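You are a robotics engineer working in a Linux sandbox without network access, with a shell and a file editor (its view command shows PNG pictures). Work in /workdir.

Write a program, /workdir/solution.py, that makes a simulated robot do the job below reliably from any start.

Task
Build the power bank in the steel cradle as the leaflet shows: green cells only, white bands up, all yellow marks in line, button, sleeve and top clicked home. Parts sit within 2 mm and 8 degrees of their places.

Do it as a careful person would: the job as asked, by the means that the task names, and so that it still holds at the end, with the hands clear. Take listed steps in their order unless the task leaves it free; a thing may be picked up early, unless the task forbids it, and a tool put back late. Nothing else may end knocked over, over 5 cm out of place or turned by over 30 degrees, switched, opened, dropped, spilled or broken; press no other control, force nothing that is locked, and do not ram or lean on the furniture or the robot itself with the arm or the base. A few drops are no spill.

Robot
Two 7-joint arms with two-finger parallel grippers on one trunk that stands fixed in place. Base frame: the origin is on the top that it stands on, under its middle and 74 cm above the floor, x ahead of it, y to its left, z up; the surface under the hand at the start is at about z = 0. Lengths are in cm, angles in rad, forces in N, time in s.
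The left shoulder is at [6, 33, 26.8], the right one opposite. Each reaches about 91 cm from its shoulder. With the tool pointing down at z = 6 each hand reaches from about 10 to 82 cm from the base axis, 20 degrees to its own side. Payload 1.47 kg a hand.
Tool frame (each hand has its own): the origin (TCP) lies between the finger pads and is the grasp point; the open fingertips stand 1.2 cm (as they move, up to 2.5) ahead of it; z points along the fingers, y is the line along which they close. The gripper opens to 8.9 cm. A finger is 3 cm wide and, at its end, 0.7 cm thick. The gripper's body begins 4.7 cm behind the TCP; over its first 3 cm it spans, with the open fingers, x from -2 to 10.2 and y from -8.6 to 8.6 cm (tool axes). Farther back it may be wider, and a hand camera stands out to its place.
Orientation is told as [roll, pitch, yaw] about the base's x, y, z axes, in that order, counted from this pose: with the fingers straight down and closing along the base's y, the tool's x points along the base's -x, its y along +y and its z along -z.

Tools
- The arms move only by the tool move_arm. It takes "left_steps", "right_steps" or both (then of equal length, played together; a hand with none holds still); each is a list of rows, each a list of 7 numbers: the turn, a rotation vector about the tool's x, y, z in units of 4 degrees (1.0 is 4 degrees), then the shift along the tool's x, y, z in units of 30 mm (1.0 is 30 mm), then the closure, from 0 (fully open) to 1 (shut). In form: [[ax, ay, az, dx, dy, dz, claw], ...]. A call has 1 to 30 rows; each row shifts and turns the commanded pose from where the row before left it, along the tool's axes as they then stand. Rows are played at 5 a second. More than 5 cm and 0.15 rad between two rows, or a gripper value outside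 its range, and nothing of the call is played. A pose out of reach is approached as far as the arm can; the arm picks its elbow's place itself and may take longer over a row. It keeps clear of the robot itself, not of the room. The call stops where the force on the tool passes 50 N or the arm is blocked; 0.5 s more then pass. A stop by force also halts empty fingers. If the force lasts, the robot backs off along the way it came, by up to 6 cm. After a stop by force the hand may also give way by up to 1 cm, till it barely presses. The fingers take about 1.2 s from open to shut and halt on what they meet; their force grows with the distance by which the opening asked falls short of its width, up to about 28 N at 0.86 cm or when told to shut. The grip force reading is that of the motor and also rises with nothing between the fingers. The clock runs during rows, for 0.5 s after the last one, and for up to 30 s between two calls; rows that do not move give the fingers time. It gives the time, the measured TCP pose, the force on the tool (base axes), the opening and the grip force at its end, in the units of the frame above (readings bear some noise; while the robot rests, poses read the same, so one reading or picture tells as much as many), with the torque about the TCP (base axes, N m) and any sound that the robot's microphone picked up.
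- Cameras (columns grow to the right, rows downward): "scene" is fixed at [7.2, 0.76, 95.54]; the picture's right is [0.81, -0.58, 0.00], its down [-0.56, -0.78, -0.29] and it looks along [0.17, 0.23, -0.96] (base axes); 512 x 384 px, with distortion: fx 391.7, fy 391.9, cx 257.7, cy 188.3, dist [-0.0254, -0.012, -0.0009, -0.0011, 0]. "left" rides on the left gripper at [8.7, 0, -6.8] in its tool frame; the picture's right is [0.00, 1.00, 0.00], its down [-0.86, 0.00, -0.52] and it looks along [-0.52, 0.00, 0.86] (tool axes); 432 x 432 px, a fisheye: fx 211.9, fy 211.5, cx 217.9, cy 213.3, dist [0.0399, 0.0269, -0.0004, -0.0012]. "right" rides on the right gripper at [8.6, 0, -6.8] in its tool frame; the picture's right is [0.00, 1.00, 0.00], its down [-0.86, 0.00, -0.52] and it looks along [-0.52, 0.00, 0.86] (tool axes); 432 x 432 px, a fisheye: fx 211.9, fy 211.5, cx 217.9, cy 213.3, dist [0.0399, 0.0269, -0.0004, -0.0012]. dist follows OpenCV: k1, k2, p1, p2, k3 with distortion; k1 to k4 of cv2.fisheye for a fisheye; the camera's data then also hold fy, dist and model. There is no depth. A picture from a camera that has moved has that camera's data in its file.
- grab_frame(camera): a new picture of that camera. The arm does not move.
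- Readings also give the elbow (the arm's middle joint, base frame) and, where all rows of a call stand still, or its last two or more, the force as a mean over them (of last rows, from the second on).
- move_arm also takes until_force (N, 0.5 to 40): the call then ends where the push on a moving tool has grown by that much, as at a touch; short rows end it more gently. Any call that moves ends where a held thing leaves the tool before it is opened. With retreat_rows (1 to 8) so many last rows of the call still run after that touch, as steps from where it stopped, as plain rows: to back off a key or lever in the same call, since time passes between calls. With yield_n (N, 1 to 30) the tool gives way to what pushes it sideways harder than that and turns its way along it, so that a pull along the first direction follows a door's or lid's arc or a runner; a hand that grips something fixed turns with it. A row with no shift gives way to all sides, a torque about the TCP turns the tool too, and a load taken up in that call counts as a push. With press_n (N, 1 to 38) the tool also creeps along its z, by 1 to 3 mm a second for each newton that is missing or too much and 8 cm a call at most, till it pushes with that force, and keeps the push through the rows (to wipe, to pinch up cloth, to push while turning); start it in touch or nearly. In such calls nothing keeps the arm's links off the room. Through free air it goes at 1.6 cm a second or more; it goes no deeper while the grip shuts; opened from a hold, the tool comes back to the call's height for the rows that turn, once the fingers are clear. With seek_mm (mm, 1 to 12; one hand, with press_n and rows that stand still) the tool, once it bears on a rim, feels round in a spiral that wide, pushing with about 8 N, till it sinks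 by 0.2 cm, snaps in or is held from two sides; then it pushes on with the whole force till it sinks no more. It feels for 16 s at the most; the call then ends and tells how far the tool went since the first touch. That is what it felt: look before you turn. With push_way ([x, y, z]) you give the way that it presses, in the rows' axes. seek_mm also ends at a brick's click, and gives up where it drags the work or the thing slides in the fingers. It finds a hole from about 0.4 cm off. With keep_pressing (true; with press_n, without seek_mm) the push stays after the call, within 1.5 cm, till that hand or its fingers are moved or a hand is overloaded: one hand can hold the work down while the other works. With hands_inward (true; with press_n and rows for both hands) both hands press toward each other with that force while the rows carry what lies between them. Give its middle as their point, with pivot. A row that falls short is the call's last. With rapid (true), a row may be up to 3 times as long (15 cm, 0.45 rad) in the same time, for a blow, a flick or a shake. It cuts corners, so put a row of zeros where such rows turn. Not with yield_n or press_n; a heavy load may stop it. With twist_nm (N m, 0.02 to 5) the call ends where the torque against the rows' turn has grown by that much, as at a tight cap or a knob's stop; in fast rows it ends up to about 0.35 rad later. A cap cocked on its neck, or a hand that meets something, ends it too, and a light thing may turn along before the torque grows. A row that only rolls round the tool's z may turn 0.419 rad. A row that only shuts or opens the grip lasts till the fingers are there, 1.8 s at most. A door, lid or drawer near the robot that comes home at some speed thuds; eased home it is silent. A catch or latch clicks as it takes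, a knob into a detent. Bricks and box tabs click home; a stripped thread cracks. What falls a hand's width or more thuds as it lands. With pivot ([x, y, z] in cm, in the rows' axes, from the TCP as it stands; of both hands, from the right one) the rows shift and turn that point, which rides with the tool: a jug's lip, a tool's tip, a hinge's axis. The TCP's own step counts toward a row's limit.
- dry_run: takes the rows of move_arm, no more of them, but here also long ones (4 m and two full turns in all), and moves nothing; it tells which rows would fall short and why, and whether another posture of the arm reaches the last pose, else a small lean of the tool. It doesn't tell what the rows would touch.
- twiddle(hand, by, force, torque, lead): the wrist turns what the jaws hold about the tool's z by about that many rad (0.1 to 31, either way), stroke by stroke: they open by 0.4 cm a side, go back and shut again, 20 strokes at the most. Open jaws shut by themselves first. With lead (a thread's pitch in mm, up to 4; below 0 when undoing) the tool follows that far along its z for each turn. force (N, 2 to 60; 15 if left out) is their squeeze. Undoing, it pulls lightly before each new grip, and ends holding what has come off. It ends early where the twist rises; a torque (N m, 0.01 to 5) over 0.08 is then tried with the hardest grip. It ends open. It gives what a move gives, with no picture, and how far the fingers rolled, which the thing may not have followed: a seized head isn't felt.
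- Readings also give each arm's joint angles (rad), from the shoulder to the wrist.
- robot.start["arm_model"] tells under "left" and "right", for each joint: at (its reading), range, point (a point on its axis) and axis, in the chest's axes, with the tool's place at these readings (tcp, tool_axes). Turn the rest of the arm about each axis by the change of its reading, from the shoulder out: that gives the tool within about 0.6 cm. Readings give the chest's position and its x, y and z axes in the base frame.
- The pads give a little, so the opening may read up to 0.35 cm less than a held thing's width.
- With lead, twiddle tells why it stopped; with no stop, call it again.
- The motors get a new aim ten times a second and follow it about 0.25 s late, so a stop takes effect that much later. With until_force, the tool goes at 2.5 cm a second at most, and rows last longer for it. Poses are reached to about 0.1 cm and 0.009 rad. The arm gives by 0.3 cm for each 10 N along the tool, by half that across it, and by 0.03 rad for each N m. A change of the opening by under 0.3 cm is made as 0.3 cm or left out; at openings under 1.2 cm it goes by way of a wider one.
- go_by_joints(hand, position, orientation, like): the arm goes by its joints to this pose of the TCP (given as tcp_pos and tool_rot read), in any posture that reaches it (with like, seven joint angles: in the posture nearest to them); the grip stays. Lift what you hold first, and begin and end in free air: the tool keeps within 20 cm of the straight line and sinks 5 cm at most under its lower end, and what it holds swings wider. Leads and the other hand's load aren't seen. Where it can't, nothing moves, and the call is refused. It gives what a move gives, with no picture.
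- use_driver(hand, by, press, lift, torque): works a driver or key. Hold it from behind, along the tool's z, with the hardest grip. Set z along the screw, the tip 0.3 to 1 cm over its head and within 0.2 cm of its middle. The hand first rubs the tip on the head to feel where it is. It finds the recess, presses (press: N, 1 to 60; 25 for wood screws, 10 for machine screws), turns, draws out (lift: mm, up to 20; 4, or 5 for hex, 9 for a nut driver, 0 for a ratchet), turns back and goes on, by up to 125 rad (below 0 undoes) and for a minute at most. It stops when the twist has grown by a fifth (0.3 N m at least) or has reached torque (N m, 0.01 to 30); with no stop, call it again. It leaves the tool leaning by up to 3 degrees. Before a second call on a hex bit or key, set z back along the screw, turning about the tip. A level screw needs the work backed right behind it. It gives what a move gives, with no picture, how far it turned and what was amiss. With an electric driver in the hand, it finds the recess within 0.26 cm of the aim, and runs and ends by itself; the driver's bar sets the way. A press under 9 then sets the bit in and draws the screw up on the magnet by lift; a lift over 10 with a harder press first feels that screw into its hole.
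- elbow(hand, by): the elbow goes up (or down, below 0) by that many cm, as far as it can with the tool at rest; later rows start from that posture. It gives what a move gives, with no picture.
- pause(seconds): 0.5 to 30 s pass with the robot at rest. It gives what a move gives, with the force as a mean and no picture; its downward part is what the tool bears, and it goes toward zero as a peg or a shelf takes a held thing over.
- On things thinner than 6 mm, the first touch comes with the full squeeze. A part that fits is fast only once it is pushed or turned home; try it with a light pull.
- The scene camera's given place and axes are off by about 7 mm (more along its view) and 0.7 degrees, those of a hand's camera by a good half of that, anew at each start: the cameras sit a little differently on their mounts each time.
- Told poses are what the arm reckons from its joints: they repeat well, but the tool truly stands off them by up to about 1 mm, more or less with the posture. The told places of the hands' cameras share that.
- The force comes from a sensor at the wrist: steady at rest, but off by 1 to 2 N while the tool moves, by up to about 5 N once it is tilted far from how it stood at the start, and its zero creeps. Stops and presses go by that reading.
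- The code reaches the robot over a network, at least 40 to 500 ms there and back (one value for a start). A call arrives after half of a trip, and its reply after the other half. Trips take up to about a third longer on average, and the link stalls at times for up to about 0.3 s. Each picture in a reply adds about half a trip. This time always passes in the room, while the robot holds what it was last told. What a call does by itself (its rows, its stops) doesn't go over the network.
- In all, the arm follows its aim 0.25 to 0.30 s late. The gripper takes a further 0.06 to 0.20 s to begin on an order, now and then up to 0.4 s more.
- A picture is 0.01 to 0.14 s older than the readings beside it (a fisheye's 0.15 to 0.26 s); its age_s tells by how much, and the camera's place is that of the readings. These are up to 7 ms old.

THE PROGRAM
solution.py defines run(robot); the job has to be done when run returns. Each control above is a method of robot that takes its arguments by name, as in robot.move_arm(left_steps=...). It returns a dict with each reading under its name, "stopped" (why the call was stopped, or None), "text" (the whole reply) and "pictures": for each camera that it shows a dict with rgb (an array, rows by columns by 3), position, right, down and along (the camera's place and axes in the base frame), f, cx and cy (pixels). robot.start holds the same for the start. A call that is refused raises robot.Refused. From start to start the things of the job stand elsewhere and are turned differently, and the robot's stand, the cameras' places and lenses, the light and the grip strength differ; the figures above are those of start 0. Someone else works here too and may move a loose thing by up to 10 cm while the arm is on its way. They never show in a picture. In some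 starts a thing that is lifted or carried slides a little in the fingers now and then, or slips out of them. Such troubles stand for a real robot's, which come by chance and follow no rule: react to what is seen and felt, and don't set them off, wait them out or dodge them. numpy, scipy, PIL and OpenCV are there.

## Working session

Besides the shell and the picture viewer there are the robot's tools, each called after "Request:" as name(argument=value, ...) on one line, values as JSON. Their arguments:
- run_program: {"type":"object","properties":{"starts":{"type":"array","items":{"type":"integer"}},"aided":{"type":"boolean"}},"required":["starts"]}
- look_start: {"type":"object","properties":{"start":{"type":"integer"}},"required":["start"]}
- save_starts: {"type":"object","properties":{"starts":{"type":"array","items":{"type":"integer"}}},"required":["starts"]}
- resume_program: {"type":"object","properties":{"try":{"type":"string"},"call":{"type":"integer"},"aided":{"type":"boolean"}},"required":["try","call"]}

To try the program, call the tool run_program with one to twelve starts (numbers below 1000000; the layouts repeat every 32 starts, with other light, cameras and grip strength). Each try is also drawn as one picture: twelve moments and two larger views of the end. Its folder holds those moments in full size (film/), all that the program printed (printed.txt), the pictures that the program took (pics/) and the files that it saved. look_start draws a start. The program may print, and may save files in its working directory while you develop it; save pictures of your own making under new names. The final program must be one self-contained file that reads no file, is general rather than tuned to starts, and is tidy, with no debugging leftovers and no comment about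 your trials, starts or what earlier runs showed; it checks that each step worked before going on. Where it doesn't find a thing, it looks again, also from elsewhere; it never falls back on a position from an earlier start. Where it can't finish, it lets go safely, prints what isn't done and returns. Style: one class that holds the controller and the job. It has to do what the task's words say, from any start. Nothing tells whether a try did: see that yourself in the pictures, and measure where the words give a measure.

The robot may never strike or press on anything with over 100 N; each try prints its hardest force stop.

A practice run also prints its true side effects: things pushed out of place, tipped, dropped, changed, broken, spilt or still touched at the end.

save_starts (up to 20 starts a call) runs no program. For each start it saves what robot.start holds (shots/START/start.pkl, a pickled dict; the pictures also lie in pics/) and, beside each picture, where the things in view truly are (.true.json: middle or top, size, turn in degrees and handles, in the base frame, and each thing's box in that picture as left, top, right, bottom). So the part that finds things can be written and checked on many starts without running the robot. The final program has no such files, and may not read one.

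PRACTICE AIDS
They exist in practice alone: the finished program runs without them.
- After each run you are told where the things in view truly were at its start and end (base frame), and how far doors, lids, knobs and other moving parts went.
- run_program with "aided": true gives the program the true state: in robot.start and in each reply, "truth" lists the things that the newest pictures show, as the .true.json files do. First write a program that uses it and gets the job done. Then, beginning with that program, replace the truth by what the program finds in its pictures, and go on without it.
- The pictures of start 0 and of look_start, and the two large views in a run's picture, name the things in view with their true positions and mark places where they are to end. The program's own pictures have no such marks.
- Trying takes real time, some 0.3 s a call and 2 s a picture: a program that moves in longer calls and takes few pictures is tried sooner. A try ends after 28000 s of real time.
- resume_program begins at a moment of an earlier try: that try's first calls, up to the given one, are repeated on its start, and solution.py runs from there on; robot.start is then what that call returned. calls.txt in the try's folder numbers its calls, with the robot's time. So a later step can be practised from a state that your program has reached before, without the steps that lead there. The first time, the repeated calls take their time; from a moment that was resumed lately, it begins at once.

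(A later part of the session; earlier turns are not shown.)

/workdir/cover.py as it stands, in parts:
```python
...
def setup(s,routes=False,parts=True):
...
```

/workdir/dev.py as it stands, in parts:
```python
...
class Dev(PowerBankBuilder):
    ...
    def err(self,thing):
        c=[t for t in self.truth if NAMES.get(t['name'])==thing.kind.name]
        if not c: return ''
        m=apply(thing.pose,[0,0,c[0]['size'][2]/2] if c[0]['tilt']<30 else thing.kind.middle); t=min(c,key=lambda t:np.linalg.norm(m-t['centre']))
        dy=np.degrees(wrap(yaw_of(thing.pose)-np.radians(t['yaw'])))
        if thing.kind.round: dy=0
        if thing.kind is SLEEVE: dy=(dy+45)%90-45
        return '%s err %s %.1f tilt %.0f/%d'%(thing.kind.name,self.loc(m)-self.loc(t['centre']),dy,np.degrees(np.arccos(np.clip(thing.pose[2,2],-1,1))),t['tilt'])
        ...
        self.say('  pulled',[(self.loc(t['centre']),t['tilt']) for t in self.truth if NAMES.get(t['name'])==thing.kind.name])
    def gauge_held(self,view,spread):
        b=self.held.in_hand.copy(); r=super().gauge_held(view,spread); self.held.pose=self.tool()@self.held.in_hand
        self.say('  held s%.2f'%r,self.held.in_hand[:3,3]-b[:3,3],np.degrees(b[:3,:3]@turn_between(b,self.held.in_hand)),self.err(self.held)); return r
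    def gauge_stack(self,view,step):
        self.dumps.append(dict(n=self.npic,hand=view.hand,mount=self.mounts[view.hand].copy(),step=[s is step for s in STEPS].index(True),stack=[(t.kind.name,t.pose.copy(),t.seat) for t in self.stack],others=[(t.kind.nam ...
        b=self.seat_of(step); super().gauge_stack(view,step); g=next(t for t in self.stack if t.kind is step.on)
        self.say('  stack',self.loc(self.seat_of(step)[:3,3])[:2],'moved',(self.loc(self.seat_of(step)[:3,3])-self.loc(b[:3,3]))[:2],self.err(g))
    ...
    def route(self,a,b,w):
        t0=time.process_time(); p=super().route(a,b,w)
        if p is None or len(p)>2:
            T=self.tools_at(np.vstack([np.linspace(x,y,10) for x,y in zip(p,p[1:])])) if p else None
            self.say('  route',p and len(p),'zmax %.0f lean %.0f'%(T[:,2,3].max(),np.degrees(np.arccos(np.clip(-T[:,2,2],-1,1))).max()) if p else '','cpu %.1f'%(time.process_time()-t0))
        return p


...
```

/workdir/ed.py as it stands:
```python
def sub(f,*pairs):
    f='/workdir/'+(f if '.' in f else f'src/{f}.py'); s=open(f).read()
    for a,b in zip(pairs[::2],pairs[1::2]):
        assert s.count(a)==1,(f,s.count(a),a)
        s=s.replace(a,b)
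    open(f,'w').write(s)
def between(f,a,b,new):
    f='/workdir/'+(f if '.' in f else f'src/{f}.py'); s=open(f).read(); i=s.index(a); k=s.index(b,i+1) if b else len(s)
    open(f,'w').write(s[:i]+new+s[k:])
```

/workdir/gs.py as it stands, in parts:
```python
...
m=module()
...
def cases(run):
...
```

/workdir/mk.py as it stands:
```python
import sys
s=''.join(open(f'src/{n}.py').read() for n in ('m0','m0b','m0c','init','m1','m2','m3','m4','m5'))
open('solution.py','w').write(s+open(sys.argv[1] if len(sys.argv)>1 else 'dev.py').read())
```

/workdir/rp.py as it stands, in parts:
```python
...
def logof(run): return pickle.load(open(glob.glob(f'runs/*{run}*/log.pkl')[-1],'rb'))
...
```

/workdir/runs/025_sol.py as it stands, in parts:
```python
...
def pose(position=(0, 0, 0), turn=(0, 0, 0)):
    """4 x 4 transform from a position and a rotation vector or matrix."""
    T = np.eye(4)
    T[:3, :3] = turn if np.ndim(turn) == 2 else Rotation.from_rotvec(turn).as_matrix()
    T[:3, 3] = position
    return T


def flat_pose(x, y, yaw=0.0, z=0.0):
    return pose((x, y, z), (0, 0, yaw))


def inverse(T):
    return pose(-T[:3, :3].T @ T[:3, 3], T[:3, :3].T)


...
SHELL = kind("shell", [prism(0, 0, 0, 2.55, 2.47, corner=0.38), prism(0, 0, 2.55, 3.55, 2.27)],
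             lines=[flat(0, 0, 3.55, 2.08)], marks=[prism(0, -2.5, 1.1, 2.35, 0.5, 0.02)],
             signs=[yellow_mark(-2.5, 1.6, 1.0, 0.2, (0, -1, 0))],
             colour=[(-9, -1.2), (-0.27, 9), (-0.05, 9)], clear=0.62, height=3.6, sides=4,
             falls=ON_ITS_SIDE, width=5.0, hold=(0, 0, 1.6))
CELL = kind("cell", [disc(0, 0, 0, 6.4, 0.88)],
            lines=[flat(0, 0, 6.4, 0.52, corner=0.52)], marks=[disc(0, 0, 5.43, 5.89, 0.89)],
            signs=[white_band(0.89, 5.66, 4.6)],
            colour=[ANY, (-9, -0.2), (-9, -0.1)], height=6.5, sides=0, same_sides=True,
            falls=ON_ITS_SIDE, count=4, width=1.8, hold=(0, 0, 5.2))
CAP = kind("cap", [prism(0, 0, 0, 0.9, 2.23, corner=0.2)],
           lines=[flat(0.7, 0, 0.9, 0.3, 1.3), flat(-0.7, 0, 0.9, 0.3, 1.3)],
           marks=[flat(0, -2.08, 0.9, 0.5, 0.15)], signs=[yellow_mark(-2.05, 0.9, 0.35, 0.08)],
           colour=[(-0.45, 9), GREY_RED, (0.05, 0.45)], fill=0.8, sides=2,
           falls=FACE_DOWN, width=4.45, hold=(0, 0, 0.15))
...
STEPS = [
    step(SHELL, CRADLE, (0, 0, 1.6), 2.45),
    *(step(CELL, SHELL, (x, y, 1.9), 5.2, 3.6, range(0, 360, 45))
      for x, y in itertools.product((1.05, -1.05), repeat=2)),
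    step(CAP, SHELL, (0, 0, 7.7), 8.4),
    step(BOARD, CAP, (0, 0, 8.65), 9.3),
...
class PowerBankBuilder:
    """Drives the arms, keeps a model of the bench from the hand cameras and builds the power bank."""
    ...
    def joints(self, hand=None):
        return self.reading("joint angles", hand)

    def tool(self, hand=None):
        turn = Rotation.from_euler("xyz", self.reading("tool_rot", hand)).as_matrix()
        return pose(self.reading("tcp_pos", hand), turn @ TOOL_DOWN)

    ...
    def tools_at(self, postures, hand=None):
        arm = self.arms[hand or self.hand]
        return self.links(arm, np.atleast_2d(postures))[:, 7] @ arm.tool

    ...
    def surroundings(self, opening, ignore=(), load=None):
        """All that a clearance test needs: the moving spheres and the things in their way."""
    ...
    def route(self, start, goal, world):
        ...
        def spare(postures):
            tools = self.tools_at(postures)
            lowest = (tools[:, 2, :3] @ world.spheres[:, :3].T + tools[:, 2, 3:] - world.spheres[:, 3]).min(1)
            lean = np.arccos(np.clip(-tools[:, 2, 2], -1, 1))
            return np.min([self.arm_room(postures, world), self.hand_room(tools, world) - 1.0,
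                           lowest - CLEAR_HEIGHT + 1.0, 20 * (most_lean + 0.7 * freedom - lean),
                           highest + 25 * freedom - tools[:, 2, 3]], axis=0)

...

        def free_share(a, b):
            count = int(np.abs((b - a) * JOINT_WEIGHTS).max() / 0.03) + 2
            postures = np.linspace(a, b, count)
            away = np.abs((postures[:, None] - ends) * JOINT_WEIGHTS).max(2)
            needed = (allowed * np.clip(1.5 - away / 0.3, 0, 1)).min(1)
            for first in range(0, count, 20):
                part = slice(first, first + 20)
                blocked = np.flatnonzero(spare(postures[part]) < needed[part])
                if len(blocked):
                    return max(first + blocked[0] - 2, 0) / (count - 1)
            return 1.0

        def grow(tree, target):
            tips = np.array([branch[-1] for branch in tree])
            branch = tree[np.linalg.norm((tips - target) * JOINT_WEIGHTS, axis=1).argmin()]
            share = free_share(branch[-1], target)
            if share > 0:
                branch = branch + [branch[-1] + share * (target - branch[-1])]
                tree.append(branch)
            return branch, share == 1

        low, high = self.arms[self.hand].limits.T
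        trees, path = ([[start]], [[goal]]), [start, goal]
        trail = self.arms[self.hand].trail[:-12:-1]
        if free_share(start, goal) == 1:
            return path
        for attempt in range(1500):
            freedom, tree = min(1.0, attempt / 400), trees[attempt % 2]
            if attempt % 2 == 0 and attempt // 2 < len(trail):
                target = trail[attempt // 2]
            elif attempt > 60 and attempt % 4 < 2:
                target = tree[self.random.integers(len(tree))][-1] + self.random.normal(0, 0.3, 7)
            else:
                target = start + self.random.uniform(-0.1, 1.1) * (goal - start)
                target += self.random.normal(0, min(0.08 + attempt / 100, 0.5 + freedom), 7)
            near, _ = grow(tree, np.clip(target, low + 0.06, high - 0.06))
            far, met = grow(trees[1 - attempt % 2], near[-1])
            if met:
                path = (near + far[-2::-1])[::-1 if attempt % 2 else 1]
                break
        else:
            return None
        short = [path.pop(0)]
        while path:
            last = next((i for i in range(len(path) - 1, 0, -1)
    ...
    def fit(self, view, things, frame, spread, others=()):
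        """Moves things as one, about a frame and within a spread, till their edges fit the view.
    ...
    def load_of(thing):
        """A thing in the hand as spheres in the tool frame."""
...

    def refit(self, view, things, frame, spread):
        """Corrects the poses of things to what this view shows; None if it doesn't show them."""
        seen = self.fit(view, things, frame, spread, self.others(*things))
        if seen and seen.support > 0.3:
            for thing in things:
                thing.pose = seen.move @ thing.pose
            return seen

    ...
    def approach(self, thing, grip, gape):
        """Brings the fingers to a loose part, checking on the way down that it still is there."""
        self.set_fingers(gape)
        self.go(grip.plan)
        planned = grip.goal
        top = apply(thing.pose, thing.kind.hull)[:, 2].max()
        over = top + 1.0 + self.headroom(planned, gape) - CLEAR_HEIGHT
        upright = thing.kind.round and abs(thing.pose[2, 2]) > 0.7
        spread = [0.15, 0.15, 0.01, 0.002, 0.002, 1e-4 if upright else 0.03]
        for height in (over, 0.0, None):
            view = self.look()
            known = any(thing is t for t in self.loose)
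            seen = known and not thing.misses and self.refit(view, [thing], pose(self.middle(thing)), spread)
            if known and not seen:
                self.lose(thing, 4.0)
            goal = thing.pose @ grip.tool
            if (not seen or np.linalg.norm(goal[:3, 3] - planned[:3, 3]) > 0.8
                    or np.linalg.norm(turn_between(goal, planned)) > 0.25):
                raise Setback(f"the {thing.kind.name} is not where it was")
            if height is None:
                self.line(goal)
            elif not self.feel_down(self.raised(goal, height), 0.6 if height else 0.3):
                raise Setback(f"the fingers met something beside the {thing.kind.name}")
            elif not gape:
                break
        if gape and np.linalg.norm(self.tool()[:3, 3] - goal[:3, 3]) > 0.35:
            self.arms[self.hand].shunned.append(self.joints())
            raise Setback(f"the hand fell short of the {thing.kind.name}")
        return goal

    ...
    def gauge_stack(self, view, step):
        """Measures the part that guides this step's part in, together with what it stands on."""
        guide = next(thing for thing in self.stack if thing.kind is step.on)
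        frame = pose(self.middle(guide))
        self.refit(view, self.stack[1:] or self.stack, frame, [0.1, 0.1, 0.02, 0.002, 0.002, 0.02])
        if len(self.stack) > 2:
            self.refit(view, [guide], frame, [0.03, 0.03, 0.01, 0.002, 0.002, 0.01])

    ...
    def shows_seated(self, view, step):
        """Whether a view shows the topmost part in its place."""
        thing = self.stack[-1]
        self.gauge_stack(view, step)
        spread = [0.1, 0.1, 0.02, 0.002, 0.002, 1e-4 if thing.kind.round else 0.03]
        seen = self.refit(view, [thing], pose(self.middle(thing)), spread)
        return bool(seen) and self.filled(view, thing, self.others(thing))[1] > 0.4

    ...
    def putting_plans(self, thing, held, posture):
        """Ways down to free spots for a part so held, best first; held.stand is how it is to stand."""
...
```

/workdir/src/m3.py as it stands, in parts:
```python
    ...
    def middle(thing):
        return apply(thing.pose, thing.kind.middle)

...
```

View /workdir/v/a.png

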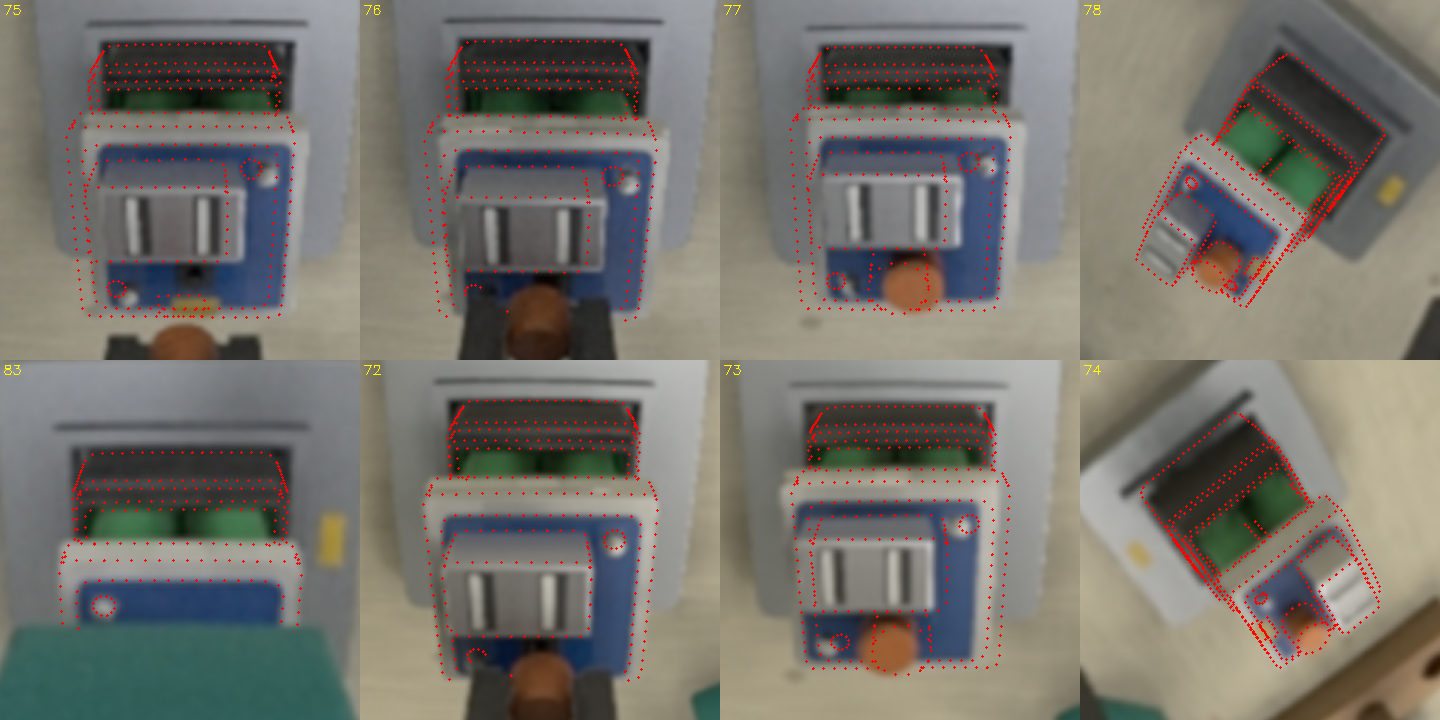

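```bash
cd /workdir && python3 - <<'E'
from ed import *
between('m4','    def refit(','    def gauge_held(','''    def refit(self, view, things, frame, spread, search=False):
        """Corrects the poses of things to what this view shows; tells whether it shows them.

        With search it also starts from beside them, so as not to take one edge for the next.
        """
        others, found = self.others(*things), []
        for x, y in itertools.product((0, -0.22, 0.22) if search else (0,), repeat=2):
            shift = flat_pose(x, y)
            guesses = [Record(kind=thing.kind, pose=shift @ thing.pose) for thing in things]
            seen = self.fit(view, guesses, shift @ frame, spread, others)
            if seen:
                found.append((seen.support - 0.15 * np.hypot(x, y), seen.move @ shift))
        support, move = max(found, key=lambda entry: entry[0], default=(0, None))
        if support > 0.3:
            for thing in things:
                thing.pose = move @ thing.pose
        return support > 0.3

''')
sub('m4','''            known = any(thing is t for t in self.loose)
            seen = known and not thing.misses and self.refit(view, [thing], pose(self.middle(thing)), spread)
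''','''            known, frame = any(thing is t for t in self.loose), pose(self.middle(thing))
            seen = known and not thing.misses and self.refit(view, [thing], frame, spread, search=True)
''','frame, [0.1, 0.1, 0.02, 0.002, 0.002, 0.02])','frame, [0.1, 0.1, 0.02, 0.002, 0.002, 0.02], True)',
'return bool(seen) and self.filled','return seen and self.filled')
E
python3 mk.py; cat > tmp_q.py <<'E'
from gs import *
for run in sys.argv[1:]:
    for j,v,step,d,reset in cases(run):
        g=next(t for t in j.stack if t.kind is step.on); a=j.err(g); t0=time.time(); m.PowerBankBuilder.gauge_stack(j,v,step)
        print(run[-4:],d['n'],a[:32],'->',j.err(g)[-36:-8],'%.1fs'%(time.time()-t0))
E
python3 tmp_q.py 025_start2016 025_start2034 | awk 'NR%28>14 || NR%4==0'; cat cover.py | head -40
```

```text
2016 30 shell err [ 0.05  0.1  -0.  ] 0. -> err [ 0.07  0.11 -0.  ] 0.3  0.6s
2016 38 shell err [ 0.1   0.12 -0.  ] -1 -> l err [0.07 0.12 0.  ] -1.2  0.8s
2016 46 shell err [0.09 0.01 0.  ] -0.0  -> ll err [0.09 0.01 0.  ] 0.0  1.2s
2016 53 shell err [0.03 0.03 0.  ] 0.3 t -> err [ 0.04  0.02 -0.  ] 0.3  1.5s
2016 58 shell err [ 0.04  0.02 -0.  ] 0. -> ll err [0.02 0.05 0.01] 0.3  1.3s
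2016 59 shell err [0.02 0.05 0.01] 0.3 t -> rr [-0.    0.05  0.01] -0.0  1.2s
2016 60 shell err [-0.    0.05  0.01] -0 -> ll err [0.04 0.06 0.01] 0.2  1.4s
2016 68 cap err [0.05 0.08 0.01] -0.5 ti -> rr [-0.18  0.04  0.01] -0.2  1.5s
2016 69 cap err [-0.18  0.04  0.01] -0.2 -> err [-0.2   0.03  0.01] 0.2  1.3s
2016 70 cap err [-0.1   0.03  0.01] 0.2  -> rr [-0.05  0.07  0.02] -0.5  1.0s
2016 75 board err [-0.15  0.09 -0.09] -0 -> rr [ 0.05  0.13 -0.09] -0.2  1.0s
2016 76 board err [-0.25  0.13 -0.09] -0 -> rr [ 0.04  0.12 -0.08] -0.2  1.1s
2016 77 board err [-0.16  0.02 -0.09] -0 -> rr [ 0.1   0.06 -0.08] -0.7  1.0s
2016 78 board err [-0.19  0.06 -0.09] -1 -> rr [ 0.27  0.07 -0.1 ] -0.3  1.1s
2016 83 cap err [0.09 0.07 0.  ] -0.4 ti -> rr [ 0.22 -0.02  0.  ] -0.3  0.9s
2016 84 cap err [ 0.2  -0.02  0.  ] -0.5 -> rr [ 0.17 -0.03  0.  ] -0.4  0.9s
2016 85 cap err [-0.03  0.07  0.  ] -0.4 -> rr [ 0.04 -0.03 -0.  ] -0.4  1.3s
2034 18 shell err [ 0.07 -0.17 -0.02] -0 -> rr [ 0.04 -0.17 -0.02] -0.9  0.7s
2034 26 shell err [-0.01 -0.15 -0.01] -0 -> err [-0.01 -0.14 -0.01] 0.0  0.9s
2034 34 shell err [-0.02 -0.1  -0.02] 1. -> err [-0.03 -0.1  -0.02] 0.3  1.3s
2034 47 shell err [ 0.01 -0.05 -0.02] 0. -> err [-0.01 -0.04 -0.01] 0.9  1.4s
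2034 52 shell err [-0.01 -0.04 -0.01] 0. -> err [-0.02 -0.1  -0.01] 0.8  1.2s
2034 53 shell err [-0.02 -0.1  -0.01] 0. -> err [-0.01 -0.09 -0.01] 1.0  1.2s
2034 54 shell err [-0.01 -0.09 -0.01] 1. -> err [-0.06 -0.08 -0.01] 0.6  1.5s
2034 64 cap err [-0.07 -0.08 -0.  ] -0.5 -> err [ 0.03 -0.09  0.  ] 0.1  1.4s
2034 65 cap err [ 0.03 -0.09  0.  ] 0.1  -> rr [ 0.03 -0.12  0.  ] -0.4  1.4s
2034 66 cap err [ 0.03 -0.12  0.  ] -0.4 -> rr [ 0.06 -0.08 -0.  ] -0.5  1.6s
2034 71 board err [ 0.07 -0.11 -0.11] -0 -> rr [ 0.07 -0.08 -0.11] -0.5  1.7s
2034 72 board err [ 0.07 -0.08 -0.11] -0 -> rr [ 0.08 -0.08 -0.1 ] -0.5  1.7s
2034 73 board err [ 0.28  0.02 -0.1 ] 0. -> err [ 0.06 -0.04 -0.1 ] 0.3  1.7s
2034 74 board err [ 0.35 -0.04 -0.1 ] 0. -> err [ 0.04 -0.03 -0.12] 0.6  1.8s
2034 79 cap err [-0.06 -0.09 -0.01] 0.5  -> err [ 0.03 -0.13 -0.  ] 0.7  1.6s
2034 80 cap err [ 0.03 -0.13 -0.  ] 0.7  -> err [ 0.05 -0.09 -0.  ] 0.8  1.6s
"""offline planning harness"""
import rp,pickle,sys,time,numpy as np
from lay import things
m=rp.module(); globals().update({k:v for k,v in vars(m).items() if not k.startswith('__')})
KN={k.name:k for k in PARTS}
def cradle_of(s):
    T=things(s)
    for t in T:
        if t['name']=='steel cradle': return flat_pose(*t['centre'][:2],np.radians(t['yaw']))
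    t=[t for t in T if t['name']=='bench meter'][0]
    return flat_pose(*t['centre'][:2],np.radians(t['yaw']))@flat_pose(-40.5,-13.5)
class Sim(m.PowerBankBuilder):
    def put(s,q,hand=None):
        h=hand or s.hand; T=s.tools_at(q,h)[0]
        s.state[h+'_joint angles']=list(q); s.state[h+'_tcp_pos']=T[:3,3]; s.state[h+'_tool_rot']=Rotation.from_matrix(T[:3,:3]@TOOL_DOWN).as_euler('xyz')
    def travel(s,goal,world):
        if s.routes and s.route(s.joints(),goal,world) is None: raise Setback('no route')
        s.put(goal)
def setup(s,routes=False,parts=True):
    j=Sim(rp.Fake(pickle.load(open(f'shots/{s}/start.pkl','rb')),[],0)); j.routes=routes
    C=cradle_of(s); j.stack=[Record(kind=CRADLE,pose=C,seat=np.eye(4),sightings=[])]
    T=things(s); lf=[t for t in T if 'leaflet' in t['name']]
    j.fixtures=[Record(kind=BENCH,pose=C),Record(kind=LEAFLET,pose=C@flat_pose(0,15.5)@pose(turn=(-LEAFLET_LEAN,0,0)))]
    j.loose=[Record(kind=KN[m.NAMES[t['name']]],pose=flat_pose(*t['centre'][:2],np.radians(t['yaw'])),sightings=[]) for t in T if parts and m.NAMES.get(t['name']) in KN]
    patches=j.ground(3.0).reshape(-1,3); x,y,_=apply(inverse(C),patches).T
    j.patches=patches[((y<15)|(x>22))&(np.maximum(abs(x),abs(y))>5)&((abs(x-18)>2.5)|(abs(y+3.5)>11))]; j.unseen=np.zeros(len(j.patches))
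    j.hand=max(j.arms,key=lambda h:np.linalg.norm(j.arms[h].foot-C[:3,3]))
    j.arms[j.hand].rest=j.plan_rest(); j.change_hands(); j.arms[j.hand].rest=j.plan_rest()
    j.views_taken={'left':9,'right':9}
    return j
def L(j,p): return apply(inverse(j.stack[0].pose),p)
def desc(g,t):
    T=t.pose@g.tool; return '%s lean %.0f room %.1f q5 %.1f worth %.1f'%(g.hand,np.degrees(np.arcsin(T[2,0])),g.room,g.plan.posture[4],g.worth)
def play(j,t,st,out):
    j.find=lambda k:t
    def take(thing,g):
        j.go(g.plan); j.g=g
        j.loose=[x for x in j.loose if x is not thing]
        j.held=Record(kind=thing.kind,width=g.width,in_hand=inverse(g.tool)@g.spin,stand=g.stand,tries=g.tries)
    j.take=take
```

```bash
cd /workdir && sed -i 's/pose(turn=(-LEAFLET_LEAN,0,0))/LEAFLET_LEAN/' cover.py && grep -c "route None" runs/025_start2046/dev.txt; awk -F'[][ ]' '{ if ($2>=464) print }' runs/025_start2046/dev.txt | grep -v "turning\|== take" | cut -c1-150 | uniq | head -40;  python3 - <<'E'
from rp import *
start,log=logof('025_start2046'); n=0
for c,a,r in log:
    if r: n+=1
    if r and 464<=n<=496 and c=='go_by_joints': print(n,c,np.array(r['left_tcp_pos']),np.array(r['left_joint angles']),r['left_opening'])
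print(start['arm_model']['left']['range'])
E
```

```text
39
Setback: the cell slipped out of the fingers.
Setback: the cap slipped out of the fingers.
Setback: there is no free route for the arm.
[464 t1538 p76]   route None  cpu 46.0
Setback: there is no free route for the arm.
[465 t1569 p76]   route None  cpu 45.3
Setback: there is no free route for the arm.
[466 t1600 p76]   route None  cpu 48.3
Setback: there is no free route for the arm.
[467 t1631 p76]   route None  cpu 47.1
Setback: there is no free route for the arm.
[468 t1662 p76]   route None  cpu 43.8
Setback: there is no free route for the arm.
[469 t1693 p76]   route None  cpu 40.8
Setback: there is no free route for the arm.
[470 t1724 p76]   route None  cpu 37.1
Setback: there is no free route for the arm.
[471 t1755 p76]   route 8 zmax 47 lean 74 cpu 30.6
[495 t1826 p80]   held s0.60 [-0.04  0.01 -0.01] [-0.   -0.46  0.03] cap err [0.24 0.07 0.05] 0.3 tilt 1/0
[496 t1829 p80]   route None  cpu 38.0
Setback: there is no free route for the arm.
[496 t1829 p80]   route None  cpu 35.5
Setback: there is no free route for the arm.
[496 t1829 p80]   route None  cpu 50.6
Setback: there is no free route for the arm.
[496 t1829 p80]   route None  cpu 54.1
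Setback: there is no free route for the arm.
[496 t1829 p80]   route None  cpu 52.8
Setback: there is no free route for the arm.
[496 t1829 p80]   route None  cpu 51.7
Setback: there is no free route for the arm.
[496 t1829 p80]   route None  cpu 53.5
Setback: there is no free route for the arm.
[496 t1829 p80]   route None  cpu 53.1
Setback: there is no free route for the arm.
[496 t1829 p80]   route None  cpu 55.5
Setback: there is no free route for the arm.
[496 t1829 p80]   route None  cpu 50.9
Setback: there is no free route for the arm.
[496 t1829 p80]   route None  cpu 51.9
472 go_by_joints [ 8.94 11.52 19.25] [ 2.18 -0.72 -0.64  2.62 -0.32  1.49 -1.21] 5.96
473 go_by_joints [31.65 22.07 23.07] [ 1.78 -0.36 -1.05  2.21 -0.41  1.76 -1.04] 5.96
474 go_by_joints [35.62 48.23 35.08] [ 1.43 -0.09 -1.47  1.8  -0.55  2.07 -0.82] 5.96
475 go_by_joints [24.08 43.04 35.48] [ 1.47  0.43 -2.01  1.97 -0.08  2.23 -1.09] 5.96
476 go_by_joints [21.43 33.48 37.82] [ 1.53  0.87 -2.53  2.15  0.36  2.42 -1.28] 5.96
477 go_by_joints [ 5.74 33.05 38.17] [ 1.21  1.18 -2.65  2.4  -0.23  2.4  -1.4 ] 5.96
478 go_by_joints [-1.79 24.18 47.35] [ 1.11  1.16 -2.78  2.54 -0.95  2.55 -1.28] 5.96
479 go_by_joints [-6.2  24.45 42.03] [ 0.7   1.19 -2.81  2.67 -0.87  2.18 -1.06] 5.96
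480 go_by_joints [-9.34 22.49 35.51] [ 0.37  1.18 -2.86  2.78 -0.78  1.87 -0.76] 5.96
481 go_by_joints [-11.33  29.12  22.78] [ 0.36  0.89 -2.83  2.85 -0.46  1.61 -0.69] 5.96
482 go_by_joints [-7.38 34.92 11.85] [ 0.35  0.58 -2.83  2.91 -0.16  1.35 -0.61] 5.96
483 go_by_joints [-10.09  36.75  11.37] [ 0.35  0.61 -2.83  2.92 -0.16  1.22 -0.62] 5.96
[[-3.05433, 3.05433], [-2.02458, 2.05949], [-3.05433, 3.05433], [-0.05236, 3.15905], [-3.05433, 3.05433], [-1.65806, 3.10669], [-3.05433, 3.05433]]
```

```bash
cd /workdir && python3 - <<'E'
from ed import *
sub('m1','highest + 25 * freedom','highest + 35 * freedom','def free_share(a, b):','def free_share(a, b, slack=0.0):',
'needed = (allowed * np.clip(1.5 - away / 0.3, 0, 1)).min(1)','needed = (allowed * np.clip(1.5 - away / 0.3, 0, 1)).min(1) - slack',
'def grow(tree, target):','def grow(tree, target, slack=0.0):','share = free_share(branch[-1], target)','share = free_share(branch[-1], target, slack)')
between('m1','        trail = self.arms[self.hand].trail[:-12:-1]','            far, met','''        trail = self.arms[self.hand].trail[::-1]  # the way the arm came is tried early, and again later
        way_back = {**dict(zip(range(0, 22, 2), trail)), **dict(zip(range(400, 460, 2), trail))}
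        if free_share(start, goal) == 1:
            return path
        for attempt in range(1500):
            freedom, tree, slack = min(1.0, attempt / 400), trees[attempt % 2], 0.0
            if attempt in way_back:
                target, slack = way_back[attempt], 0.6 * freedom
            elif attempt > 60 and attempt % 4 < 2:
                target = tree[self.random.integers(len(tree))][-1] + self.random.normal(0, 0.3, 7)
            else:
                target = start + self.random.uniform(-0.1, 1.1) * (goal - start)
                target += self.random.normal(0, min(0.08 + attempt / 100, 0.5 + freedom), 7)
            near, _ = grow(tree, np.clip(target, low + 0.06, high - 0.06), slack)
''')
E
python3 mk.py; cat > tmp_r.py <<'E'
from cover import *
start,log=rp.logof('025_start2046')
j=setup(30); j.hand='left'
cap=[t for t in j.loose if t.kind is CAP][0]; j.loose=[t for t in j.loose if t.kind not in (SHELL,CELL,CAP)]
for st in STEPS[:5]: j.stack.append(Record(kind=st.kind,pose=j.stack[0].pose@st.seat,seat=st.seat))
n=0; prev=None; arm=j.arms['left']
for c,a,r in log:
    if r:
        n+=1
        if n>496: break
        if c=='go_by_joints' and a['hand']=='left': arm.trail.append(np.array(prev['left_joint angles']) if prev else j.joints())
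        if 'left_joint angles' in r: prev=r
        j.state.update(r)
        if n==493: T=j.tool()
j.arms['right'].rest=j.joints('right')
j.held=Record(kind=CAP,width=4.45,in_hand=inverse(T)@flat_pose(-9.6,35.4,np.radians(107)),stand=np.eye(4),tries=0)
for i,plan in zip(range(3),j.putting_plans(j.held,j.held,j.joints())):
    t0=time.time(); p=j.route(j.joints(),plan.posture,j.surroundings(4.45,load=j.load_of(j.held)))
    print(plan.posture,p and len(p),'%.0f s'%(time.time()-t0), p and j.tools_at(np.array(p))[:,:3,3].round(0).tolist())
E
python3 tmp_r.py
```

```text
[ 2.68 -0.95 -0.8   2.91  2.53 -0.59 -0.18] 13 16 s [[-10.0, 37.0, 12.0], [-9.0, 36.0, 12.0], [-7.0, 35.0, 12.0], [-11.0, 29.0, 23.0], [-9.0, 22.0, 35.0], [-2.0, 24.0, 47.0], [6.0, 33.0, 38.0], [21.0, 33.0, 38.0], [23.0, 18.0, 42.0], [37.0, 5.0, 26.0], [33.0, 3.0, 28.0], [8.0, 8.0, 11.0], [-2.0, 13.0, 12.0]]
[ 1.65 -0.49  0.69  2.74  0.11  1.29 -0.47] 9 20 s [[-10.0, 37.0, 12.0], [-9.0, 34.0, 12.0], [-9.0, 22.0, 35.0], [-2.0, 24.0, 47.0], [6.0, 33.0, 38.0], [21.0, 33.0, 38.0], [23.0, 18.0, 43.0], [-9.0, 26.0, 17.0], [-4.0, 18.0, 12.0]]
[ 2.88  0.77 -1.74  2.78 -2.21 -1.4   2.89] 9 15 s [[-10.0, 37.0, 12.0], [-11.0, 33.0, 17.0], [-9.0, 22.0, 35.0], [-2.0, 24.0, 47.0], [6.0, 33.0, 38.0], [21.0, 33.0, 38.0], [19.0, -3.0, 22.0], [7.0, 5.0, 22.0], [-2.0, 18.0, 12.0]]
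```

```bash
cd /workdir && python3 mk.py && cp solution.py runs/026_sol.py
```

```text
(no output)
```

Request:
run_program(starts=[2021,2024,2028,2029,2033,2037,2039,2040,2047], aided=true)

```text
start 2021: the program ran to its end; ended at 1236 s after 478 calls; force stops 0; side effects: none; picture: runs/026_start2021/film.png
truly, at the start (base frame, cm): black cell shell middle [35.7, 44.7, 1.8], turned 85.0 degrees; green cell middle [31.3, 14.4, 3.3], turned 26.0 degrees; green cell middle [47.8, 6.3, 3.3], turned 100.0 degrees; green cell middle [35.2, 14.4, 3.3], turned 15.0 degrees; green cell middle [42.3, 23.4, 3.3], turned 102.0 degrees; white contact cap middle [40.7, 37.6, 0.8], turned -1.0 degrees; blue charge board middle [5.0, 16.1, 0.8], turned 100.0 degrees; orange button middle [28.9, 40.0, 0.6], turned -111.0 degrees; teal sleeve middle [21.1, 37.5, 2.7], turned 100.0 degrees; black top cap middle [21.8, 17.4, 0.6], turned -71.0 degrees; rusty cell middle [33.4, 9.0, 3.8], turned -90.0 degrees; yellow test plug middle [34.1, 2.6, 0.6], turned -90.0 degrees; wooden cell stand middle [29.1, 9.0, 1.1], turned -90.0 degrees; bench meter middle [46.1, -13.5, 4.0], turned -90.0 degrees; yellow test plug middle [34.1, -8.6, 0.6], turned -90.0 degrees; short yellow lead middle [23.5, -3.0, 0.3]
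truly, at the end (base frame, cm): black cell shell middle [32.6, 27.0, 3.4], turned -90.0 degrees; blue charge board middle [32.5, 27.0, 9.4], turned -90.0 degrees; orange button middle [31.7, 27.0, 9.8], turned 99.0 degrees; teal sleeve middle [32.6, 27.0, 6.9], turned 0.0 degrees; black top cap middle [32.6, 27.0, 9.7], turned -89.0 degrees
stack 11 setbacks 1

start 2024: the program ran to its end; ended at 1574 s after 643 calls; force stops 0; side effects: none; picture: runs/026_start2024/film.png
truly, at the start (base frame, cm): black cell shell middle [34.5, 36.4, 1.8], turned -81.0 degrees; green cell middle [36.8, 18.3, 3.3], turned 106.0 degrees; green cell middle [9.5, 23.7, 3.3], turned -171.0 degrees; green cell middle [15.0, 39.3, 3.3], turned 107.0 degrees; green cell middle [41.3, 17.6, 3.3], turned 36.0 degrees; white contact cap middle [16.7, 23.3, 0.8], turned 136.0 degrees; blue charge board middle [5.0, 11.0, 0.8], turned 67.0 degrees; orange button middle [23.3, 21.9, 0.6], turned 102.0 degrees; teal sleeve middle [42.0, 35.2, 2.7], turned 100.0 degrees; black top cap middle [25.0, 40.2, 0.6], turned -15.0 degrees; steel cradle middle [32.6, 27.0, 1.2], turned -90.0 degrees; rusty cell middle [33.4, 9.0, 3.8], turned -90.0 degrees; yellow test plug middle [34.1, 2.6, 0.6], turned -90.0 degrees; wooden cell stand middle [29.1, 9.0, 1.1], turned -90.0 degrees; bench meter middle [46.1, -13.5, 4.0], turned -90.0 degrees; power bank leaflet middle [56.9, 32.1, 13.3], turned -91.0 degrees
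truly, at the end (base frame, cm): black cell shell middle [32.6, 27.0, 3.4], turned -90.0 degrees; blue charge board middle [32.6, 27.1, 9.4], turned -89.0 degrees; orange button middle [31.8, 27.1, 9.8], turned -47.0 degrees; teal sleeve middle [32.6, 27.0, 6.9], turned 90.0 degrees; black top cap middle [32.6, 27.0, 9.7], turned -90.0 degrees
stack 11 setbacks 4

start 2028: the program ran to its end; ended at 831 s after 380 calls; force stops 0; side effects: none; picture: runs/026_start2028/film.png
truly, at the start (base frame, cm): black cell shell middle [18.9, 37.6, 1.8], turned 7.0 degrees; green cell middle [23.2, 47.5, 3.3], turned 147.0 degrees; green cell middle [10.8, 56.7, 3.3], turned 115.0 degrees; green cell middle [20.3, 56.6, 3.3], turned 4.0 degrees; green cell middle [51.9, 21.0, 3.3], turned -61.0 degrees; white contact cap middle [42.3, 36.8, 0.8], turned -86.0 degrees; blue charge board middle [27.6, 38.0, 0.8], turned 136.0 degrees; orange button middle [31.2, 19.5, 0.6], turned -167.0 degrees; teal sleeve middle [36.0, 58.5, 2.7], turned 53.0 degrees; black top cap middle [35.9, 37.4, 0.6], turned -90.0 degrees; bench meter middle [46.1, 6.5, 4.0], turned -90.0 degrees; bench supply middle [46.1, -7.0, 4.0], turned -90.0 degrees; wiring chart middle [62.0, -7.0, 14.0], turned -90.0 degrees; blue test plug middle [34.1, 6.6, 0.6], turned -90.0 degrees; yellow test plug middle [34.1, 11.4, 0.6], turned -90.0 degrees; blue test plug middle [34.1, -4.6, 0.6], turned -90.0 degrees
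truly, at the end (base frame, cm): black cell shell middle [32.6, 46.9, 3.4], turned -90.0 degrees; blue charge board middle [32.6, 46.9, 9.4], turned -90.0 degrees; orange button middle [31.8, 46.9, 9.8], turned -107.0 degrees; teal sleeve middle [32.6, 46.9, 6.9], turned 90.0 degrees; black top cap middle [32.6, 46.9, 9.7], turned -90.0 degrees
stack 11 setbacks 0

start 2029: the program ran to its end; ended at 3029 s after 1093 calls; force stops 0; side effects: none; picture: runs/026_start2029/film.png
truly, at the start (base frame, cm): black cell shell middle [19.0, 30.8, 1.8], turned -90.0 degrees; green cell middle [42.7, 11.8, 3.3], turned -134.0 degrees; green cell middle [8.3, 11.6, 3.3], turned 138.0 degrees; green cell middle [39.6, 40.9, 3.3], turned -96.0 degrees; green cell middle [44.2, 4.5, 3.3], turned 93.0 degrees; white contact cap middle [13.2, 18.7, 0.8], turned -75.0 degrees; blue charge board middle [19.0, 38.7, 0.8], turned 177.0 degrees; orange button middle [33.9, 16.9, 0.6], turned 41.0 degrees; teal sleeve middle [32.3, 39.4, 2.7], turned -82.0 degrees; black top cap middle [40.2, 48.0, 0.6], turned 179.0 degrees; steel cradle middle [32.6, 27.0, 1.2], turned -90.0 degrees; bench meter middle [46.1, -13.5, 4.0], turned -90.0 degrees; rusty cell middle [33.4, 9.0, 3.8], turned -90.0 degrees; yellow test plug middle [34.1, 2.6, 0.6], turned -90.0 degrees; power bank leaflet middle [57.5, 27.0, 13.3], turned -90.0 degrees; yellow test plug middle [34.1, -8.6, 0.6], turned -90.0 degrees
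truly, at the end (base frame, cm): black cell shell middle [32.7, 27.0, 3.4], turned -90.0 degrees; green cell middle [31.6, 28.1, 5.2], turned 116.0 degrees; green cell middle [31.6, 25.9, 5.2], turned 106.0 degrees; green cell middle [33.7, 25.9, 5.2], turned -135.0 degrees; white contact cap middle [32.7, 27.0, 8.5], turned -89.0 degrees; blue charge board middle [41.8, 27.3, 0.8], turned 104.0 degrees; orange button middle [33.9, 16.9, 0.6], turned 41.0 degrees; teal sleeve middle [32.3, 39.4, 2.7], turned -82.0 degrees; black top cap middle [40.2, 48.0, 0.6], turned 179.0 degrees
stack 7 setbacks 11

start 2033: the program ran to its end; ended at 1684 s after 594 calls; force stops 0; side effects: none; picture: runs/026_start2033/film.png
truly, at the start (base frame, cm): black cell shell middle [19.3, 65.8, 1.8], turned 131.0 degrees; green cell middle [19.6, 49.4, 3.3], turned 59.0 degrees; green cell middle [24.4, 53.4, 3.3], turned 96.0 degrees; green cell middle [22.1, 44.9, 3.3], turned 114.0 degrees; green cell middle [44.9, 32.2, 3.3], turned 156.0 degrees; white contact cap middle [42.2, 42.4, 0.8], turned -10.0 degrees; blue charge board middle [19.6, 34.7, 0.8], turned -2.0 degrees; orange button middle [41.5, 36.9, 0.6], turned -37.0 degrees; teal sleeve middle [36.7, 60.2, 2.7], turned -72.0 degrees; black top cap middle [8.5, 51.1, 0.6], turned -21.0 degrees; bench meter middle [46.1, 6.5, 4.0], turned -90.0 degrees; bench supply middle [46.1, -7.0, 4.0], turned -90.0 degrees; wiring chart middle [62.0, -7.0, 14.0], turned -90.0 degrees; blue test plug middle [34.1, 6.6, 0.6], turned -90.0 degrees; yellow test plug middle [34.1, 11.4, 0.6], turned -90.0 degrees; blue test plug middle [34.1, -4.6, 0.6], turned -90.0 degrees
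truly, at the end (base frame, cm): black cell shell middle [32.6, 47.0, 3.4], turned -90.0 degrees; green cell middle [33.6, 48.1, 5.2], turned 58.0 degrees; green cell middle [33.6, 45.9, 5.2], turned 71.0 degrees; green cell middle [31.5, 48.0, 5.2], turned 139.0 degrees; green cell middle [31.5, 45.9, 5.2], turned -168.0 degrees; white contact cap middle [32.6, 47.0, 8.5], turned -90.0 degrees; blue charge board middle [46.3, 43.5, 0.8], turned 18.0 degrees; orange button middle [41.5, 36.9, 0.6], turned -37.0 degrees; teal sleeve middle [36.7, 60.2, 2.7], turned -72.0 degrees; black top cap middle [8.5, 51.1, 0.6], turned -21.0 degrees
stack 7 setbacks 5

start 2037: the program ran to its end; ended at 848 s after 383 calls; force stops 0; side effects: none; picture: runs/026_start2037/film.png
truly, at the start (base frame, cm): black cell shell middle [12.1, 6.4, 1.8], turned 46.0 degrees; green cell middle [24.8, 5.5, 3.3], turned -93.0 degrees; green cell middle [44.1, 8.0, 3.3], turned -59.0 degrees; green cell middle [29.2, 17.6, 3.3], turned 139.0 degrees; green cell middle [27.7, -0.8, 3.3], turned -132.0 degrees; white contact cap middle [43.0, 20.8, 0.8], turned 12.0 degrees; blue charge board middle [23.4, 21.9, 0.8], turned 47.0 degrees; orange button middle [23.9, 39.7, 0.6], turned -163.0 degrees; teal sleeve middle [38.2, 41.9, 2.7], turned -113.0 degrees; black top cap middle [10.6, 16.8, 0.6], turned -18.0 degrees; rusty cell middle [33.4, 9.0, 3.8], turned -90.0 degrees; bench meter middle [46.1, -13.5, 4.0], turned -90.0 degrees; power bank leaflet middle [58.0, 21.5, 13.3], turned -90.0 degrees; yellow test plug middle [34.1, 2.6, 0.6], turned -90.0 degrees; steel cradle middle [32.6, 27.0, 1.2], turned -90.0 degrees; yellow test plug middle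 [34.1, -8.6, 0.6], turned -90.0 degrees
truly, at the end (base frame, cm): black cell shell middle [32.6, 27.0, 3.4], turned -90.0 degrees; blue charge board middle [32.5, 27.0, 9.4], turned -90.0 degrees; orange button middle [31.7, 27.0, 9.8], turned 46.0 degrees; teal sleeve middle [32.6, 27.0, 6.9], turned -90.0 degrees; black top cap middle [32.6, 27.0, 9.7], turned -90.0 degrees
stack 11 setbacks 0

start 2039: the program ran to its end; ended at 942 s after 408 calls; force stops 0; side effects: none; picture: runs/026_start2039/film.png
truly, at the start (base frame, cm): black cell shell middle [19.0, 55.1, 1.8], turned -134.0 degrees; green cell middle [10.0, 43.0, 3.3], turned 58.0 degrees; green cell middle [28.8, 59.0, 3.3], turned 50.0 degrees; green cell middle [40.5, 43.6, 3.3], turned 177.0 degrees; green cell middle [24.7, 44.7, 3.3], turned -179.0 degrees; white contact cap middle [38.3, 37.2, 0.8], turned 52.0 degrees; blue charge board middle [18.7, 37.5, 0.8], turned -50.0 degrees; orange button middle [43.9, 51.9, 0.6], turned 118.0 degrees; teal sleeve middle [8.7, 53.9, 2.7], turned 118.0 degrees; black top cap middle [26.7, 35.6, 0.6], turned -83.0 degrees; bench meter middle [46.1, 6.5, 4.0], turned -90.0 degrees; bench supply middle [46.1, -7.0, 4.0], turned -90.0 degrees; wiring chart middle [62.0, -7.0, 14.0], turned -90.0 degrees; blue test plug middle [34.1, 6.6, 0.6], turned -90.0 degrees; blue test plug middle [34.1, -4.6, 0.6], turned -90.0 degrees; yellow test plug middle [34.1, 11.4, 0.6], turned -90.0 degrees
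truly, at the end (base frame, cm): black cell shell middle [32.6, 47.0, 3.4], turned -90.0 degrees; blue charge board middle [32.5, 46.9, 9.4], turned -90.0 degrees; orange button middle [31.7, 46.9, 9.8], turned 177.0 degrees; teal sleeve middle [32.6, 47.0, 6.9], turned 90.0 degrees; black top cap middle [32.6, 47.0, 9.7], turned -90.0 degrees
stack 11 setbacks 0

start 2040: the program ran to its end; ended at 1498 s after 596 calls; force stops 0; side effects: none; picture: runs/026_start2040/film.png
truly, at the start (base frame, cm): black cell shell middle [22.1, 36.5, 1.8], turned -169.0 degrees; green cell middle [17.7, 16.2, 3.3], turned -78.0 degrees; green cell middle [37.3, 15.1, 3.3], turned -163.0 degrees; green cell middle [40.9, 20.7, 3.3], turned -102.0 degrees; green cell middle [41.7, 33.9, 3.3], turned 160.0 degrees; white contact cap middle [15.1, 28.3, 0.8], turned 0.0 degrees; blue charge board middle [3.1, 20.1, 0.8], turned 176.0 degrees; orange button middle [20.8, 19.6, 0.6], turned -83.0 degrees; teal sleeve middle [38.6, 46.9, 2.7], turned -134.0 degrees; black top cap middle [21.6, 47.2, 0.6], turned 121.0 degrees; rusty cell middle [33.4, 9.0, 3.8], turned -90.0 degrees; yellow test plug middle [34.1, 2.6, 0.6], turned -90.0 degrees; wooden cell stand middle [29.1, 9.0, 1.1], turned -90.0 degrees; bench meter middle [46.1, -13.5, 4.0], turned -90.0 degrees; yellow test plug middle [34.1, -8.6, 0.6], turned -90.0 degrees; power bank leaflet middle [58.2, 26.8, 13.3], turned -91.0 degrees
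truly, at the end (base frame, cm): black cell shell middle [32.6, 27.0, 3.4], turned -90.0 degrees; blue charge board middle [32.6, 27.1, 9.4], turned -90.0 degrees; orange button middle [31.8, 27.1, 9.8], turned -144.0 degrees; teal sleeve middle [32.6, 27.0, 6.9], turned 180.0 degrees; black top cap middle [32.6, 27.0, 9.8], turned -90.0 degrees
stack 11 setbacks 1

start 2047: the program ran to its end; ended at 1167 s after 482 calls; force stops 0; side effects: none; picture: runs/026_start2047/film.png
truly, at the start (base frame, cm): black cell shell middle [13.6, 62.3, 1.8], turned 156.0 degrees; green cell middle [22.5, 47.0, 3.3], turned 2.0 degrees; green cell middle [53.3, 22.3, 3.3], turned -29.0 degrees; green cell middle [12.1, 45.8, 3.3], turned -148.0 degrees; green cell middle [39.1, 34.5, 3.3], turned -131.0 degrees; white contact cap middle [12.7, 22.3, 0.8], turned -43.0 degrees; blue charge board middle [18.0, 53.4, 0.8], turned -52.0 degrees; teal sleeve middle [38.7, 60.3, 2.7], turned 40.0 degrees; black top cap middle [42.6, 49.7, 0.6], turned 101.0 degrees; bench meter middle [46.1, 6.5, 4.0], turned -90.0 degrees; bench supply middle [46.1, -7.0, 4.0], turned -90.0 degrees; wiring chart middle [62.0, -7.0, 14.0], turned -90.0 degrees; blue test plug middle [34.1, 6.6, 0.6], turned -90.0 degrees; yellow test plug middle [34.1, 11.4, 0.6], turned -90.0 degrees; blue test plug middle [34.1, -4.6, 0.6], turned -90.0 degrees; yellow test plug middle [34.2, 22.6, 0.6], turned -90.0 degrees
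truly, at the end (base frame, cm): black cell shell middle [32.6, 47.0, 3.4], turned -90.0 degrees; blue charge board middle [32.6, 47.0, 9.4], turned -89.0 degrees; orange button middle [31.8, 46.9, 9.8], turned -47.0 degrees; teal sleeve middle [32.6, 47.0, 6.9], turned 0.0 degrees; black top cap middle [32.6, 47.0, 9.7], turned -90.0 degrees
stack 11 setbacks 1
```

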